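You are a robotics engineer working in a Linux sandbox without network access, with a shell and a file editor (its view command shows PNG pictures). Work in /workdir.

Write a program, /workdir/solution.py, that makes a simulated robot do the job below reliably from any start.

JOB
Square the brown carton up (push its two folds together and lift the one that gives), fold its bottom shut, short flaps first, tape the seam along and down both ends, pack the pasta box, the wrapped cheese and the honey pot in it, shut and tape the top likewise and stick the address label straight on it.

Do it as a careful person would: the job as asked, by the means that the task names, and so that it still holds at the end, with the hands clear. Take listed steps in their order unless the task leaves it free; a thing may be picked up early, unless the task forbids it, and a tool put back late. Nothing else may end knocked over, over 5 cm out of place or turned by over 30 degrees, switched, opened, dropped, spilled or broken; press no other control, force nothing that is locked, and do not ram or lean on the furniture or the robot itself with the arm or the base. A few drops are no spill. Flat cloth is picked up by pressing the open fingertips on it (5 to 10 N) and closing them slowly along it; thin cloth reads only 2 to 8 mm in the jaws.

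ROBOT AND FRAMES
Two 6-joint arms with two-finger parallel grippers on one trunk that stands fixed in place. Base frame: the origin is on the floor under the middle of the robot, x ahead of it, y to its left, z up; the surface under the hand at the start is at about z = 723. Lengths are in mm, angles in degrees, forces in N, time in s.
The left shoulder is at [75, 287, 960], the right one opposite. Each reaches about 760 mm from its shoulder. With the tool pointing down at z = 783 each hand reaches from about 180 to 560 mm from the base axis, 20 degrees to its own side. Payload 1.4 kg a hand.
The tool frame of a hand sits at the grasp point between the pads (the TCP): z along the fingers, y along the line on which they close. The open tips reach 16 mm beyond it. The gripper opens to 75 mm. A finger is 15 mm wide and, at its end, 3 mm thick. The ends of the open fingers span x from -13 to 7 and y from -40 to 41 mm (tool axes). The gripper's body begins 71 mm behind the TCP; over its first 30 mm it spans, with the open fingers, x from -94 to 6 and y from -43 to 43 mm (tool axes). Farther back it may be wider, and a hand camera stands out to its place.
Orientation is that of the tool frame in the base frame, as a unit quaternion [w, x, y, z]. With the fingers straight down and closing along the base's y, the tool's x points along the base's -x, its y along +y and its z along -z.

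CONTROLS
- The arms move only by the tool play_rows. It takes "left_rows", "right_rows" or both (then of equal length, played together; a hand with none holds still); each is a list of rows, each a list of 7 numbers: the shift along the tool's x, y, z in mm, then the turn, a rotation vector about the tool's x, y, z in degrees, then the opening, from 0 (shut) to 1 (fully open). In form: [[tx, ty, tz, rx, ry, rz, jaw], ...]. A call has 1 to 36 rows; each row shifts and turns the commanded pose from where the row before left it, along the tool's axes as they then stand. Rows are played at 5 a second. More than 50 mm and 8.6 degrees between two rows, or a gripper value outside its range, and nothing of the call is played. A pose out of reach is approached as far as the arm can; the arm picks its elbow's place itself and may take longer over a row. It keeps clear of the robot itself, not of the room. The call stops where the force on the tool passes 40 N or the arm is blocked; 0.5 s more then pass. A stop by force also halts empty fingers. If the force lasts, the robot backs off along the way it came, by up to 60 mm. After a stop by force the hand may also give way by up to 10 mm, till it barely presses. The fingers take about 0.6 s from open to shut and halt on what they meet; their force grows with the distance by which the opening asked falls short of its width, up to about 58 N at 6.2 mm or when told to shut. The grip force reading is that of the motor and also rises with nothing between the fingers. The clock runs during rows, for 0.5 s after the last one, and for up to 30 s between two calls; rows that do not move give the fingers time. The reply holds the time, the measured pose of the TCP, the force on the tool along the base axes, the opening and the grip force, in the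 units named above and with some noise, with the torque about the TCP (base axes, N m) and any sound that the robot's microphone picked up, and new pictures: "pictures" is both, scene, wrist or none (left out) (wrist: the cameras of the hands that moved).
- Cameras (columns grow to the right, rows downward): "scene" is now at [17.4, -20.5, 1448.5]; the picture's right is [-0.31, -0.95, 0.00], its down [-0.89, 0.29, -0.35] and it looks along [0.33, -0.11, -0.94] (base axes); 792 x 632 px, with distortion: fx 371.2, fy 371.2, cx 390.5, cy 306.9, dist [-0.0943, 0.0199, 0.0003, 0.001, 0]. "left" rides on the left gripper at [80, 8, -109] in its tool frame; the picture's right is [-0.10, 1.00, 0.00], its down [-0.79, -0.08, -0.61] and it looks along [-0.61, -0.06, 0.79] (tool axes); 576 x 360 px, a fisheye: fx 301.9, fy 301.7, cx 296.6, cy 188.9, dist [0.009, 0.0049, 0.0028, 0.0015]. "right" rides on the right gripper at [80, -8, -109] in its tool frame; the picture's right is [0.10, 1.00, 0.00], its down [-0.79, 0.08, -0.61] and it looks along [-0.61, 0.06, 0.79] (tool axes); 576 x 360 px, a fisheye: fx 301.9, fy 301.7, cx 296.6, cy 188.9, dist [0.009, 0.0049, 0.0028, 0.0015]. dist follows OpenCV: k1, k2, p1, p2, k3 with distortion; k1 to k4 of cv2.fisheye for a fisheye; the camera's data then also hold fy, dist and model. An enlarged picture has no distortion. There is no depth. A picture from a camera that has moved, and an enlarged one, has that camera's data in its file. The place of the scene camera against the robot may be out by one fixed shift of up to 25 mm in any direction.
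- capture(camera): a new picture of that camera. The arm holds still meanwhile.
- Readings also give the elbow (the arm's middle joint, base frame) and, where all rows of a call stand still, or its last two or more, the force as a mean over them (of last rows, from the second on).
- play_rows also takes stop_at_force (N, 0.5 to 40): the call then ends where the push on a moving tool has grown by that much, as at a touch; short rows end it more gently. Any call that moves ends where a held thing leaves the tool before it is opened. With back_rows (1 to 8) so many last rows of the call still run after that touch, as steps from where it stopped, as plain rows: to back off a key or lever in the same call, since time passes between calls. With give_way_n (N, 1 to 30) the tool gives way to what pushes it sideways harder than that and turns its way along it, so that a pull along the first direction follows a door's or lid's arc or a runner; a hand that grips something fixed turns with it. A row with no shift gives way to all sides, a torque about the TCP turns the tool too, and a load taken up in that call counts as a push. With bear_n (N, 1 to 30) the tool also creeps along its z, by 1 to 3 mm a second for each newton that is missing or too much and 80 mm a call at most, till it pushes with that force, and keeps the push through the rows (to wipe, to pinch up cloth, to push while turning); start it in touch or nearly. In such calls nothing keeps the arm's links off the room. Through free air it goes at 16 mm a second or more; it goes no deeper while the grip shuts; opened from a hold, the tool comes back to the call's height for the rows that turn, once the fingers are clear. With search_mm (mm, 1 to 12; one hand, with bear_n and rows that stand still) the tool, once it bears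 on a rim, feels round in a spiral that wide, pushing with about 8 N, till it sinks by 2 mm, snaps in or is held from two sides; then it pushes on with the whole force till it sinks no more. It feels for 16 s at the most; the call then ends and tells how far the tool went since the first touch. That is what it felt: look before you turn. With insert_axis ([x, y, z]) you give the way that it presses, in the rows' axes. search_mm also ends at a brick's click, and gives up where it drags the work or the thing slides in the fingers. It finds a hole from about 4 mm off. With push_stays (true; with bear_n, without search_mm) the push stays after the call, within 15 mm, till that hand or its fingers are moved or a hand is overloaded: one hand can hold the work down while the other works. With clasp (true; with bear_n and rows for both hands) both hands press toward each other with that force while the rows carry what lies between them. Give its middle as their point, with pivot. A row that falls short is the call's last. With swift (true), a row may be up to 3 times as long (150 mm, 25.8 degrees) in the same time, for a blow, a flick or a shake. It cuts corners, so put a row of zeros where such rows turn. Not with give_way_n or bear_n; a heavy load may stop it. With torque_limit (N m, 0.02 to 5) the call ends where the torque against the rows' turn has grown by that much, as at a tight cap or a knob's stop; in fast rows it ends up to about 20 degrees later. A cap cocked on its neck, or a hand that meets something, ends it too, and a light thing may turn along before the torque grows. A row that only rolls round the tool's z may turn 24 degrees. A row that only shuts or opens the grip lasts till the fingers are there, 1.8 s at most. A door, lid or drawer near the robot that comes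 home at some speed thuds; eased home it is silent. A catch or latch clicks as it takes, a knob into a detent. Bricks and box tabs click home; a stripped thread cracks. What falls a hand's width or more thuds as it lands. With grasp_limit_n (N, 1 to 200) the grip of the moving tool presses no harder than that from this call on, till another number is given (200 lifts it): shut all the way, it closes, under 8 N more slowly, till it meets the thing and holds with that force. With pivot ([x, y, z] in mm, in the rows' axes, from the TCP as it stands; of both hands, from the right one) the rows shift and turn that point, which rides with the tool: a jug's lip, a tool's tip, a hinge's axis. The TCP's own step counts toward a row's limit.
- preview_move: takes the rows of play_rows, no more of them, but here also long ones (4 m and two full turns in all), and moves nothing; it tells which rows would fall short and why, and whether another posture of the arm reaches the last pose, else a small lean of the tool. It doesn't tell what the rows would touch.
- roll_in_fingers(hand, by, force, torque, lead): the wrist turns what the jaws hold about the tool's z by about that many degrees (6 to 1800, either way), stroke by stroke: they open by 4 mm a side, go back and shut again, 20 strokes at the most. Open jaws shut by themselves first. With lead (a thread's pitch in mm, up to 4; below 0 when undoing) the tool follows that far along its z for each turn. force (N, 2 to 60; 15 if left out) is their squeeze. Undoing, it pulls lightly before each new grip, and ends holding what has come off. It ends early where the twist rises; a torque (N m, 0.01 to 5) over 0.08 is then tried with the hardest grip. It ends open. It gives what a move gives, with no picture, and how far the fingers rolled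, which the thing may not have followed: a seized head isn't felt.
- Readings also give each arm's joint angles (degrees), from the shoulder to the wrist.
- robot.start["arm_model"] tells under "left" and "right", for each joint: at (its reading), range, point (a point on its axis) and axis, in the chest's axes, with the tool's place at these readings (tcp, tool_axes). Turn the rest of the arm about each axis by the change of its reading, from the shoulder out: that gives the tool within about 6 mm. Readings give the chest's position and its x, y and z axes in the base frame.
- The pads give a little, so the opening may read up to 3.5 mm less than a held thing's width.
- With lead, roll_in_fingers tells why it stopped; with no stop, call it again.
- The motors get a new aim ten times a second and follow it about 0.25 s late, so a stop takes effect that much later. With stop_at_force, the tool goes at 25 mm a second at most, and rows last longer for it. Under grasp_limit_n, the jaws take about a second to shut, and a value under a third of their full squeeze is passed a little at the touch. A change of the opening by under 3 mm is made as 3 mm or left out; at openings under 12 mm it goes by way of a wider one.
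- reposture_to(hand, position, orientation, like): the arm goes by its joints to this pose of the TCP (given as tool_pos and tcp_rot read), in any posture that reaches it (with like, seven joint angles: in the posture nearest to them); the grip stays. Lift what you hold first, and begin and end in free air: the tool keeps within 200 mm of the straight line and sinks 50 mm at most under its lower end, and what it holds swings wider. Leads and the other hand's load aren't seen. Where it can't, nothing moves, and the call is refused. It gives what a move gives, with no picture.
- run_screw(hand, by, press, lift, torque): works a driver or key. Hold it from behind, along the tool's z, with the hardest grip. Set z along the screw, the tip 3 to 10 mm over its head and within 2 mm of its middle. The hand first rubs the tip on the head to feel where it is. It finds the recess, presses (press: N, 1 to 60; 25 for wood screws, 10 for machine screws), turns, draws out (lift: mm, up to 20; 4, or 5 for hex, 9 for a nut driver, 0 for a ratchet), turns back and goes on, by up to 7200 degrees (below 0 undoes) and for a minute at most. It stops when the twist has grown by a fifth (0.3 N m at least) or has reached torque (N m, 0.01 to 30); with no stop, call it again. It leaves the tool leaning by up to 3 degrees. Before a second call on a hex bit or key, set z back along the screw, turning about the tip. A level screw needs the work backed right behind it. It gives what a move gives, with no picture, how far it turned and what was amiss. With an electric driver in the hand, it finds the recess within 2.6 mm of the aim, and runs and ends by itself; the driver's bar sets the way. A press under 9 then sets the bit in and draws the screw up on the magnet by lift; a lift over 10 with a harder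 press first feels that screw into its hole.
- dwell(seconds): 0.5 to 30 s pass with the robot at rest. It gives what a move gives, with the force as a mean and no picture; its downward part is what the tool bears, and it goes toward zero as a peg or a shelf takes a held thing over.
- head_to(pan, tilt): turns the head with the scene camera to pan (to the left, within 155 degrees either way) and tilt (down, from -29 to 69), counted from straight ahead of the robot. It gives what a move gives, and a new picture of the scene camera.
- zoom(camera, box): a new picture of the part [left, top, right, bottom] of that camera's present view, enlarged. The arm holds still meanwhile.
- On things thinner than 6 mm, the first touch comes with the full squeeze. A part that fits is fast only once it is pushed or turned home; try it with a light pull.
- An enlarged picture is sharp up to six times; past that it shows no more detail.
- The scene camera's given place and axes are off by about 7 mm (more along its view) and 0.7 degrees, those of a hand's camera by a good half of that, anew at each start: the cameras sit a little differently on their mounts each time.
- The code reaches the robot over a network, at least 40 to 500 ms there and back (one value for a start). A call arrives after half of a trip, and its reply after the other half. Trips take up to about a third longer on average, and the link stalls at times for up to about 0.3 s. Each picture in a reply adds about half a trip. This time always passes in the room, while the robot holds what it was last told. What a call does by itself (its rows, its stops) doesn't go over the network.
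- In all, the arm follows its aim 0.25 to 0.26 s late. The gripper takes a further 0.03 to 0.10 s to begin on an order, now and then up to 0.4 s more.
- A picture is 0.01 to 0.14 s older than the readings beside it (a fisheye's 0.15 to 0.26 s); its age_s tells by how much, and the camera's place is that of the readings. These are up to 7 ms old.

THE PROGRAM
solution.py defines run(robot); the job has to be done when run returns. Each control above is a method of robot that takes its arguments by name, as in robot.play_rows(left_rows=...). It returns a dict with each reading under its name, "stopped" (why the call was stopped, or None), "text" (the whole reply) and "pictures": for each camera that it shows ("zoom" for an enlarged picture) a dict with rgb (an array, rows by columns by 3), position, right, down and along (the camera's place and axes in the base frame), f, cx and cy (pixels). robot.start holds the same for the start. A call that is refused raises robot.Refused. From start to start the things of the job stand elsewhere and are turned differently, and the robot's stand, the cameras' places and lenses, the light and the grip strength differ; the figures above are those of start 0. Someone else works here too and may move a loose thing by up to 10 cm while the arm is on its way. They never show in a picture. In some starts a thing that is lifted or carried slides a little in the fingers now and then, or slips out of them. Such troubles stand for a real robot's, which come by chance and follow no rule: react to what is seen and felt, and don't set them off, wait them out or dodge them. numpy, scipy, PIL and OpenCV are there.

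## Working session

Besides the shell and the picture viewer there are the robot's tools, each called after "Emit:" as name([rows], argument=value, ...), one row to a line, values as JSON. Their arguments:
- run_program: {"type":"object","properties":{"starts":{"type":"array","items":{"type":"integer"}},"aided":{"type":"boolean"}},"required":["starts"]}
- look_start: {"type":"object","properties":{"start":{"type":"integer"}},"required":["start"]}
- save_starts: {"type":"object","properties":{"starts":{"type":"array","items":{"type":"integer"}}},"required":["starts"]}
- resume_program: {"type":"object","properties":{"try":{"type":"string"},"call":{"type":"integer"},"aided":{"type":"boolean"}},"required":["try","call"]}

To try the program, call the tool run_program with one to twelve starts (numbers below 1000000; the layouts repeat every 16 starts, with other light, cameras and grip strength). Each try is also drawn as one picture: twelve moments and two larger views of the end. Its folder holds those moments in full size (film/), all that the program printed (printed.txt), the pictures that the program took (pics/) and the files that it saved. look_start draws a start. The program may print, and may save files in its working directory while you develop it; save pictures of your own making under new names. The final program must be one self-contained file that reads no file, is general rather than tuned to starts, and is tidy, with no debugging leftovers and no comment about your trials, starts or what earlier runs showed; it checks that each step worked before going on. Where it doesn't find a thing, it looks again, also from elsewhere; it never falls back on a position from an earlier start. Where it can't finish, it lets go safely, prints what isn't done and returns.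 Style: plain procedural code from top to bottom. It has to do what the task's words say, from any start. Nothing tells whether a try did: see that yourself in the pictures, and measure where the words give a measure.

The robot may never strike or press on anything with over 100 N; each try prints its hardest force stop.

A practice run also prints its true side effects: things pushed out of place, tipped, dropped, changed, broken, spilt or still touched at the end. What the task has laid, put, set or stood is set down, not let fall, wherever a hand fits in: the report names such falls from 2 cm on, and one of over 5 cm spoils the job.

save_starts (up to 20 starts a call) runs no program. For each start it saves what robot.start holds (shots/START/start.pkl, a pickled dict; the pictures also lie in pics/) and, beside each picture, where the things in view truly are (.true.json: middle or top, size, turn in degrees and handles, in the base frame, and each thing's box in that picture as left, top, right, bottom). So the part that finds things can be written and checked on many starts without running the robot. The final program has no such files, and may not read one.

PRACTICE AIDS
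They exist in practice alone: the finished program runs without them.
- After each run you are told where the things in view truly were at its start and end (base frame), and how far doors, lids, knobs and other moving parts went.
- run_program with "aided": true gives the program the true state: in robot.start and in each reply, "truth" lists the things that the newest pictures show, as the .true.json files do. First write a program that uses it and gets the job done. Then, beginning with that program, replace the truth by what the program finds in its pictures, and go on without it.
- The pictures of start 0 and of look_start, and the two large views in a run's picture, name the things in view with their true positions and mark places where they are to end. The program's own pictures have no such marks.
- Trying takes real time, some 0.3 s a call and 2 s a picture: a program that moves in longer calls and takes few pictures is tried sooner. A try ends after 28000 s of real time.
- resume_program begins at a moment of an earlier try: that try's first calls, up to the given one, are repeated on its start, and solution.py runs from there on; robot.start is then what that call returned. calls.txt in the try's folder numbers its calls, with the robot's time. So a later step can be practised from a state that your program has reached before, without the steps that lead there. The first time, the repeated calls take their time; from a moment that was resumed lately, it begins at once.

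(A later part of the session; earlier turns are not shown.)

```bash
cd /workdir; ls dev; wc -l dev/*.py | tail -60
```

```text
cl.py
fitk.py
fold.py
gunlib.py
kin.py
lib.py
m.py
off.py
s1.py
s10.py
s11.py
s12.py
s13.py
s14.py
s15.py
s2.py
s3.py
s4.py
s5.py
s6.py
s7.py
s8.py
s9.py
su.py
t1.py
t10.py
t11.py
t12.py
t13.py
t14.py
t15.py
t16.py
t17.py
t18.py
t19.py
t2.py
t20.py
t21.py
t22.py
t23.py
t24.py
t25.py
t26.py
t27.py
t28.py
t28b.py
t29.py
t3.py
t30.py
t31.py
t32.py
t33.py
t34.py
t35.py
t36.py
t4.py
t5.py
t6.py
t7.py
t8.py
t9.py
v1.py
   21 dev/gunlib.py
   89 dev/kin.py
  137 dev/lib.py
   17 dev/m.py
   38 dev/off.py
   33 dev/s1.py
   13 dev/s10.py
   16 dev/s11.py
   21 dev/s12.py
   12 dev/s13.py
   24 dev/s14.py
    5 dev/s15.py
   10 dev/s2.py
   12 dev/s3.py
   14 dev/s4.py
   15 dev/s5.py
   13 dev/s6.py
   13 dev/s7.py
    9 dev/s8.py
   12 dev/s9.py
   11 dev/su.py
   26 dev/t1.py
   30 dev/t10.py
   16 dev/t11.py
   11 dev/t12.py
   12 dev/t13.py
   13 dev/t14.py
   15 dev/t15.py
   34 dev/t16.py
   13 dev/t17.py
   22 dev/t18.py
   25 dev/t19.py
   13 dev/t2.py
   13 dev/t20.py
   22 dev/t21.py
   18 dev/t22.py
   18 dev/t23.py
   12 dev/t24.py
   26 dev/t25.py
   16 dev/t26.py
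   22 dev/t27.py
   14 dev/t28.py
    3 dev/t28b.py
   18 dev/t29.py
   15 dev/t3.py
   11 dev/t30.py
    9 dev/t31.py
   20 dev/t32.py
   19 dev/t33.py
   12 dev/t34.py
   19 dev/t35.py
    4 dev/t36.py
   13 dev/t4.py
   19 dev/t5.py
    9 dev/t6.py
   32 dev/t7.py
   24 dev/t8.py
   20 dev/t9.py
    8 dev/v1.py
 1251 total
```

```bash
cd /workdir/dev; cat kin.py; cat lib.py
```

```text
import numpy as np
from scipy.spatial.transform import Rotation as Rot
SIDE={'left':1,'right':-1}
LO=np.array([-148,-88,2,-88,2,-118.]); HI=np.array([173,118,175,88,178,118.])
L1,L2,L3,L4,OFFX,BEND=264.0,252.2,74.0,166.6,44.0,13.76
def ik(h,p,R):
    """joint angles (deg) of the usual posture, and their least margin to the limits"""
    s=SIDE[h]; w=p+R@np.array([-OFFX,0,-L4])-np.array([60,300*s,960.])
    az=np.arctan2(w[1],w[0]); r=np.hypot(w[0],w[1])-20
    er=np.array([np.cos(az),np.sin(az),0]); n=np.array([-np.sin(az),np.cos(az),0]); z=R[:,2]
    pitch=np.arctan2(z@er,z[2])
    if pitch<-np.pi/4: pitch+=2*np.pi
    q5=np.degrees(np.arccos(np.clip(z@n,-1,1)))
    a5=-np.cos(pitch)*er+np.sin(pitch)*np.array([0,0,1.])
    q6=np.degrees(np.arctan2(a5@R[:,1],-(a5@R[:,0])))
    r4,z4=r-L3*np.sin(pitch),w[2]-L3*np.cos(pitch); d=np.hypot(r4,z4)
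    c=(d*d-L1*L1-L2*L2)/(2*L1*L2); over=max(0,d-L1-L2)
    b=np.arccos(np.clip(c,-1,1))
    q2=np.degrees(np.arctan2(r4,z4)-np.arctan2(L2*np.sin(b),L1+L2*np.cos(b))); q3=np.degrees(b)+BEND
    q=np.array([-s*np.degrees(az),q2,q3,np.degrees(pitch)-q2-q3,90+s*(90-q5),-s*q6])
    return q,min((q-LO).min(),(HI-q).min(),(L1+L2-d)/2)
def arm_balls(h,p,R,jaw=1.0):
    """spheres (x,y,z,r) covering hand and arm"""
    q,_=ik(h,p,R); s=SIDE[h]; az=np.radians(-s*q[0]); er=np.array([np.cos(az),np.sin(az),0]); up=np.array([0,0,1.])
    d=lambda a:np.sin(np.radians(a))*er+np.cos(np.radians(a))*up
    sh=np.array([60,300*s,960.])+20*er; el=sh+L1*d(q[1]); j4=el+L2*d(q[1]+q[2]-BEND); pitch=q[1]+q[2]+q[3]; w=j4+L3*d(pitch); a5=d(pitch-90)
    kn=el+60*d(q[1]+q[2]-90)
    B=[[*(sh+(el-sh)*t),42] for t in np.linspace(0.3,1,5)]+[[*(kn+(j4-kn)*t),36] for t in np.linspace(0,1,7)]
    B+=[[*j4,45],[*((j4+w)/2+a5*35),38],[*(w+a5*50),38],[*w,36]]
    g=jaw*37.5; H=[(-44,0,-135,31),(85,8*s,-122,19),(45,4*s,-128,7),(10,2*s,-130,7),(-78,0,-110,18)]
    H+=[(x,y,-86,20) for x in(-76,-44,-12) for y in(-25,25)]
    for k in(-1,1):
        H+=[(-1,k*(g+1.5),10,6),(-4,k*(g+3),-4,8),(-4,k*(g+6),-22,10),(-22,k*(g+6),-28,10),(-6,k*(g+10),-44,13),(-36,k*(g+10),-46,13),(-6,k*(g+13),-62,14),(-42,k*(g+13),-64,14),(-80,k*(g+13),-66,14)]
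    H=np.array(H,float)
    return np.vstack([B,np.column_stack([p+H[:,:3]@R.T,H[:,3]])])
def ball_gap(A,B): return (np.linalg.norm(A[:,None,:3]-B[None,:,:3],axis=2)-A[:,None,3]-B[None,:,3]).min()
def fk(h,q):
    s=SIDE[h]; az=np.radians(-s*q[0]); er=np.array([np.cos(az),np.sin(az),0]); up=np.array([0,0,1.]); n=np.cross(up,er)
    d=lambda a:np.sin(np.radians(a))*er+np.cos(np.radians(a))*up
    pitch=q[1]+q[2]+q[3]; w=np.array([60,300*s,960.])+20*er+L1*d(q[1])+L2*d(q[1]+q[2]-BEND)+L3*d(pitch); a5=d(pitch-90)
    q5=np.radians(90-s*(q[4]-90)); q6=np.radians(-s*q[5]); z=np.sin(q5)*d(pitch)+np.cos(q5)*n
    x=-a5*np.cos(q6)+np.cross(z,-a5)*np.sin(q6)
    return w+OFFX*x+L4*z,np.column_stack([x,np.cross(z,x),z])
def jac(h,q):
    "6x6: TCP shift (m) and turn (rad) per radian of each joint"
    p,R=fk(h,q); J=np.zeros((6,6))
    for i in range(6):
        p1,R1=fk(h,q+0.01*np.eye(6)[i]); J[:,i]=np.r_[(p1-p)/1000,Rot.from_matrix(R1@R.T).as_rotvec()]/np.radians(0.01)
    return J
KJ=np.array([300,200,210,12.5,12.9,9.7])
def lean(h,p,R,F,at=None,M=(0,0,0)):
    "commanded pose at which the hand, standing at p,R, pushes with F (N) at the point at"
    q,_=ik(h,p,R); F=np.array(F,float); M=np.array(M,float)+(0 if at is None else np.cross((at-p)/1000,F))
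    return fk(h,q+np.degrees(jac(h,q).T@np.r_[F,M]/KJ))
def hand_points(h,jaw):
    prof=np.array([(16,-9,7,3),(0,-17,7,6),(-25,-36,8,12),(-45,-60,8,21),(-62,-94,8,27),(-71,-94,8,27)],float)[::-1]; g=jaw*37.5; P=[]
    for z in (16,11,6,0,-8,-16,-25,-35,-45,-53,-62,-71):
        a,b,t=[np.interp(z,prof[:,0],prof[:,k]) for k in (1,2,3)]
        P+=[(x,k*(g+y),z) for k in(-1,1) for y in(0,t) for x in np.linspace(a,b,int((b-a)/12)+2)]
    P+=[(x,y,z) for x in np.linspace(-94,6,8) for y in np.linspace(-43,43,7) for z in(-71,-86,-101)]
    P+=[(-44+30*np.cos(a),30*np.sin(a),z) for a in np.arange(0,6.28,0.52) for z in range(-110,-201,-15)]
    P+=[(85+x,8*SIDE[h]+y,-122+z) for x in(-15,15) for y in(-15,15) for z in(-15,15)]+[(x,4*SIDE[h],-128) for x in range(-10,75,12)]
    return np.array(P,float)
def box_dist(P,box):
    c,A,half=box; d=np.abs((P-c)@A)-half
    return np.linalg.norm(np.maximum(d,0),axis=1)+np.minimum(d.max(1),0)
def boards(c,A,bottom=(0,0,0,0),top=(0,0,0,0)):
    "A: columns = axis bottom->top, toward the left wall, toward the back wall; flap angles l,r,f,b"
    a,l,n=A.T; B={}
    for k,(nm,o,t,w,d) in enumerate((('l',l,n,80,122),('r',-l,n,80,122),('f',-n,l,120,82),('b',n,l,120,82))):
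        B[nm]=(c+o*d,np.column_stack([a,t,o]),np.array([51,w,1.5]))
        for e,ang,tag in ((-1,bottom[k],'B'),(1,top[k],'T')):
            r=np.radians(ang); f=e*a*np.cos(r)-o*np.sin(r); hinge=c+o*d+e*a*(47 if k<2 else 51)
            B[nm+tag]=(hinge+f*40,np.column_stack([f,t,np.cross(f,t)]),np.array([40,w-4,1.5]))
    return B
def clearance(h,p,R,jaw,boxes,skip=0):
    "least distance of hand and arm from the boxes; skip: length of the finger ends left out"
    H=hand_points(h,jaw); H=H[H[:,2]<16.5-skip]; P=p+H@R.T; A=arm_balls(h,p,R,jaw)[:16]; best=(999,None)
    for k,b in boxes.items():
        d=box_dist(P,b); i=d.argmin(); e=(box_dist(A[:,:3],b)-A[:,3]).min()
        if d[i]<best[0]: best=(round(d[i]),k,tuple(H[i].round().astype(int).tolist()))
        if e<best[0]: best=(round(e),k,'arm')
    return best
def margin(h,p,R):
    "least margin (about degrees) to the joint limits and to the trunk"
    q,m=ik(h,p,R)
    if m<-15: return m
    k=arm_balls(h,p,R,0.3)[10:16]
    return min(m,(np.hypot(np.maximum(k[:,0],0),np.maximum(np.abs(k[:,1])-170,0)).min()-185)/3,q[1]+45)
import cv2, pickle, json
np.set_printoptions(precision=1,suppress=True,linewidth=200)
_log=open('log.txt','w')
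def print(*a): _log.write(' '.join(map(str,a))+'\n'); _log.flush()
robot=None; last=None; CMD={}; JAW={}; NCALL=[0]; S={}
X,Y,Z=np.eye(3)
def V(*a): return np.array(a,float)
def unit(v): v=np.array(v,float); return v/np.linalg.norm(v)
def rot(axis,deg): return Rot.from_rotvec(unit(axis)*np.radians(deg)).as_matrix()
def quat_R(q): return Rot.from_quat([q[1],q[2],q[3],q[0]]).as_matrix()
def frame(z,y):
    z=unit(z); y=unit(np.array(y,float)-z*(z@np.array(y,float))); return np.column_stack([np.cross(y,z),y,z])
DOWN=frame(-Z,Y)
def down(yaw=0,pitch=0,roll=0):
    "yaw about base z; pitch>0: fingers point ahead; roll>0: fingers point left"
    return rot(Z,yaw)@rot(X,roll)@rot(Y,-pitch)@DOWN
def pos(h): return np.array(last[h+'_tool_pos'],float)
def ori(h): return quat_R(last[h+'_tcp_rot'])
def force(h): return np.array(last[h+'_ft_force'],float)
def gap(h): return last[h+'_finger_gap']
TRUTH={}
def note(r):
    global last
    if 'left_tool_pos' in r: last=r
    for e in r.get('truth') or []: TRUTH[e['name'].replace('brown carton ','')]=e
    return r
def call(name,**k):
    r=note(getattr(robot,name)(**k)); NCALL[0]+=1; return r
def begin(rb,state=None):
    global robot
    robot=rb; note(rb.start)
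    for h in SIDE:
        if last is not None: CMD[h]=(pos(h),ori(h)); JAW[h]=1.0
    if state:
        CMD.update(state['CMD']); JAW.update(state['JAW']); NCALL[0]=state['n']; S.update(state['S'])
        for k,v in state['T'].items(): TRUTH.setdefault(k,v)
def mark(name):
    call('dwell',seconds=0.5)
    pickle.dump(dict(CMD=CMD,JAW=JAW,n=NCALL[0],S=S,T=TRUTH),open(f'mark_{name}.pkl','wb')); print('MARK',name,NCALL[0])
def angle(A,B): return np.degrees(np.linalg.norm(Rot.from_matrix(A.T@B).as_rotvec()))
def play(paths,mm=25,deg=6,**opt):
    """paths: hand -> list of (p,R,jaw), same length for both"""
    cur={h:(*CMD[h],JAW[h]) for h in paths}; seq={h:[] for h in paths}
    for i in range(len(next(iter(paths.values())))):
        tg={}
        for h in paths:
            w=list(paths[h][i])+[None,None,None]
            tg[h]=tuple(cur[h][k] if w[k] is None else (np.array(w[k],float) if k<2 else w[k]) for k in range(3))
        n=max(1,*[int(np.ceil(max(np.linalg.norm(tg[h][0]-cur[h][0])/mm,angle(cur[h][1],tg[h][1])/deg)-1e-6)) for h in paths])
        for h in paths:
            (p0,R0,j0),(p1,R1,j1)=cur[h],tg[h]; rv=Rot.from_matrix(R0.T@R1).as_rotvec()
            for k in range(1,n+1): seq[h].append((p0+(p1-p0)*k/n,R0@Rot.from_rotvec(rv*k/n).as_matrix(),j0+(j1-j0)*k/n))
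            cur[h]=tg[h]
    N=len(next(iter(seq.values()))); pics=opt.pop('pictures',None)
    for h in paths:
        m=[ik(h,p,R) for p,R,j in seq[h]]; k=int(np.argmin([a[1] for a in m]))
        if m[k][1]<-1: print('  !! reach',h,seq[h][k][0],m[k][0],round(m[k][1],1))
    gaps=[ball_gap(*[arm_balls(h,*(seq[h][k] if h in seq else (*CMD[h],JAW[h]))) for h in SIDE]) for k in range(0,N,1)]
    if min(gaps)<5: print('  !! arms',round(min(gaps)),'at row',int(np.argmin(gaps)),'of',N,'call',NCALL[0]+1)
    for a in range(0,N,36):
        kw=dict(opt)
        if pics and a+36>=N: kw['pictures']=pics
        for h in paths:
            rows=[]; p,R=CMD[h]
            for q,Q,j in seq[h][a:a+36]:
                rows.append([*map(float,R.T@(q-p)),*map(float,np.degrees(Rot.from_matrix(R.T@Q).as_rotvec())),float(np.clip(j,0,1))]); p,R=q,Q
            CMD[h]=(p,R); JAW[h]=j; kw[h+'_rows']=rows
        r=call('play_rows',**kw)
        extra(r)
        if not (r["stopped"] or "out of reach" in r["text"]): rec()
        if 'out of reach' in r['text'] and not S.get('lax'): raise Abort('reach')
        if r['stopped'] or 'out of reach' in r['text']:
            for h in paths: CMD[h]=(pos(h),ori(h))
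            break
    return r
def go(h,p=None,R=None,jaw=None,**k): return play({h:[(p,R,jaw)]},**k)
def show(tag,*hs):
    for h in hs or SIDE:
        print(f'{tag} #{NCALL[0]} {h[0]} p',pos(h),'d',pos(h)-CMD[h][0],'dR',np.degrees(Rot.from_matrix(ori(h)@CMD[h][1].T).as_rotvec()),'F',force(h),'gap',gap(h))
def extra(r):
    t=[l for l in r['text'].split('\n') if not l.startswith(('clock','stops so','left_','right_','chest','head','pictures','left joints','right joints'))]
    if t and 'as much as was asked' not in t[0]: print('  TEXT',NCALL[0],' | '.join(t)[:300])
def project(c,P):
    d=np.array(P,float)-c['position']; x,y,z=d@c['right'],d@c['down'],d@c['along']; k=c.get('dist')
    if c.get('model')=='fisheye':
        r=np.hypot(x,y)+1e-9; t=np.arctan2(r,z); t2=t*t; s=t*(1+t2*(k[0]+t2*(k[1]+t2*(k[2]+t2*k[3]))))/r; x,y=x*s,y*s
    else:
        x,y=x/z,y/z
        if k is not None and len(k):
            r2=x*x+y*y; s=1+r2*(k[0]+r2*(k[1]+r2*k[4])); x,y=x*s+2*k[2]*x*y+k[3]*(r2+2*x*x),y*s+k[2]*(r2+2*y*y)+2*k[3]*x*y
    return np.stack([c['cx']+c['f']*x,c['cy']+c.get('fy',c['f'])*y],-1)
def snap(cam): return call('capture',camera=cam)['pictures'][cam]
def zoom_at(cam,c,P,half):
    u,v=project(c,P); H,W=c['rgb'].shape[:2]; w=min(half*c['f']/np.linalg.norm(P-c['position']),W/2-1); hh=w*H/W
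    u=np.clip(u,w,W-w); v=np.clip(v,hh,H-hh)
    return call('zoom',camera=cam,box=[int(u-w),int(v-hh),int(u+w),int(v+hh)])['pictures']['zoom']
def keep(name,c): cv2.imwrite(name+'.png',c['rgb'][:,:,::-1])
def camera_pose(h,target,direction,dist,up=Z):
    "tool pose that puts the hand camera at dist from target, looking along direction"
    s=SIDE[h]; a=unit(direction); d=unit(-np.array(up,float)+a*(a@np.array(up,float))); r=np.cross(d,a)
    C=np.column_stack([[-0.10*s,0.995,0],[-0.787,-0.08*s,-0.612],[-0.609,-0.061*s,0.791]]); u,_,vt=np.linalg.svd(C); C=u@vt
    R=np.column_stack([r,d,a])@C.T
    return np.array(target,float)-a*dist-R@V(80,8*s,-109),R
def flaps():
    g=lambda k:f"{TRUTH[k]['now']:.0f}" if k in TRUTH else '?'
    print('   wall',lw(),'| B lrfb',*[g(f'{a} bottom flap') for a in('left','right','front','back')],'| T',*[g(f'{a} top flap') for a in('left','right','front','back')])
def T(n,k='centre'): return np.array(TRUTH[n][k],float)
def tipto(P,R,fy=0): return np.array(P,float)-R@V(-3,fy,16)
def tip(h,fy=0): return pos(h)+ori(h)@V(-3,fy,16)
def tflat():
    u=unit(T('front top flap','pivot')-T('front bottom flap','pivot')); C=(T('front top flap','pivot')+T('front bottom flap','pivot'))/2
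    return C,u
def walls():
    return {k.replace('bottom','B').replace('top','T').replace(' flap',''):round(e['now']) for k,e in TRUTH.items() if 'now' in e}
def lw(): return round(TRUTH['left wall']['now']) if 'left wall' in TRUTH else None
def settle(tg,n=2,mask=V(1,1,1),gain=1.0):
    "tg: hand -> wanted TCP place; corrects the command by what the readings lack"
    for i in range(n):
        e={h:(tg[h]-pos(h))*mask for h in tg}
        if max(np.abs(x).max() for x in e.values())<0.7: break
        play({h:[(CMD[h][0]+gain*e[h],)] for h in tg})
def lw(): return TRUTH['left wall']['now'] if 'left wall' in TRUTH else None
def away(): call('head_to',pan=150,tilt=0)
REC=[]
def rec():
    for h in SIDE: REC.append((h,CMD[h],last[h+'_joint angles'],pos(h),ori(h),force(h),last[h+'_wrist_torque']))
def dump(): pickle.dump(REC,open('rec.pkl','wb'))
def tilt_of(h,v): return round(float(np.degrees(np.arcsin(ori(h)[:,2]@v))),1)
def touch(h,d,dist,f=8,mm=2.5):
    r=go(h,CMD[h][0]+unit(d)*dist,mm=mm,stop_at_force=f); return bool(r['stopped'])

class Abort(Exception): pass
def run(rb):
    begin(rb,STATE)
    try: main()
    except Abort as e: print('ABORT',e,NCALL[0])
    dump(); away()
```

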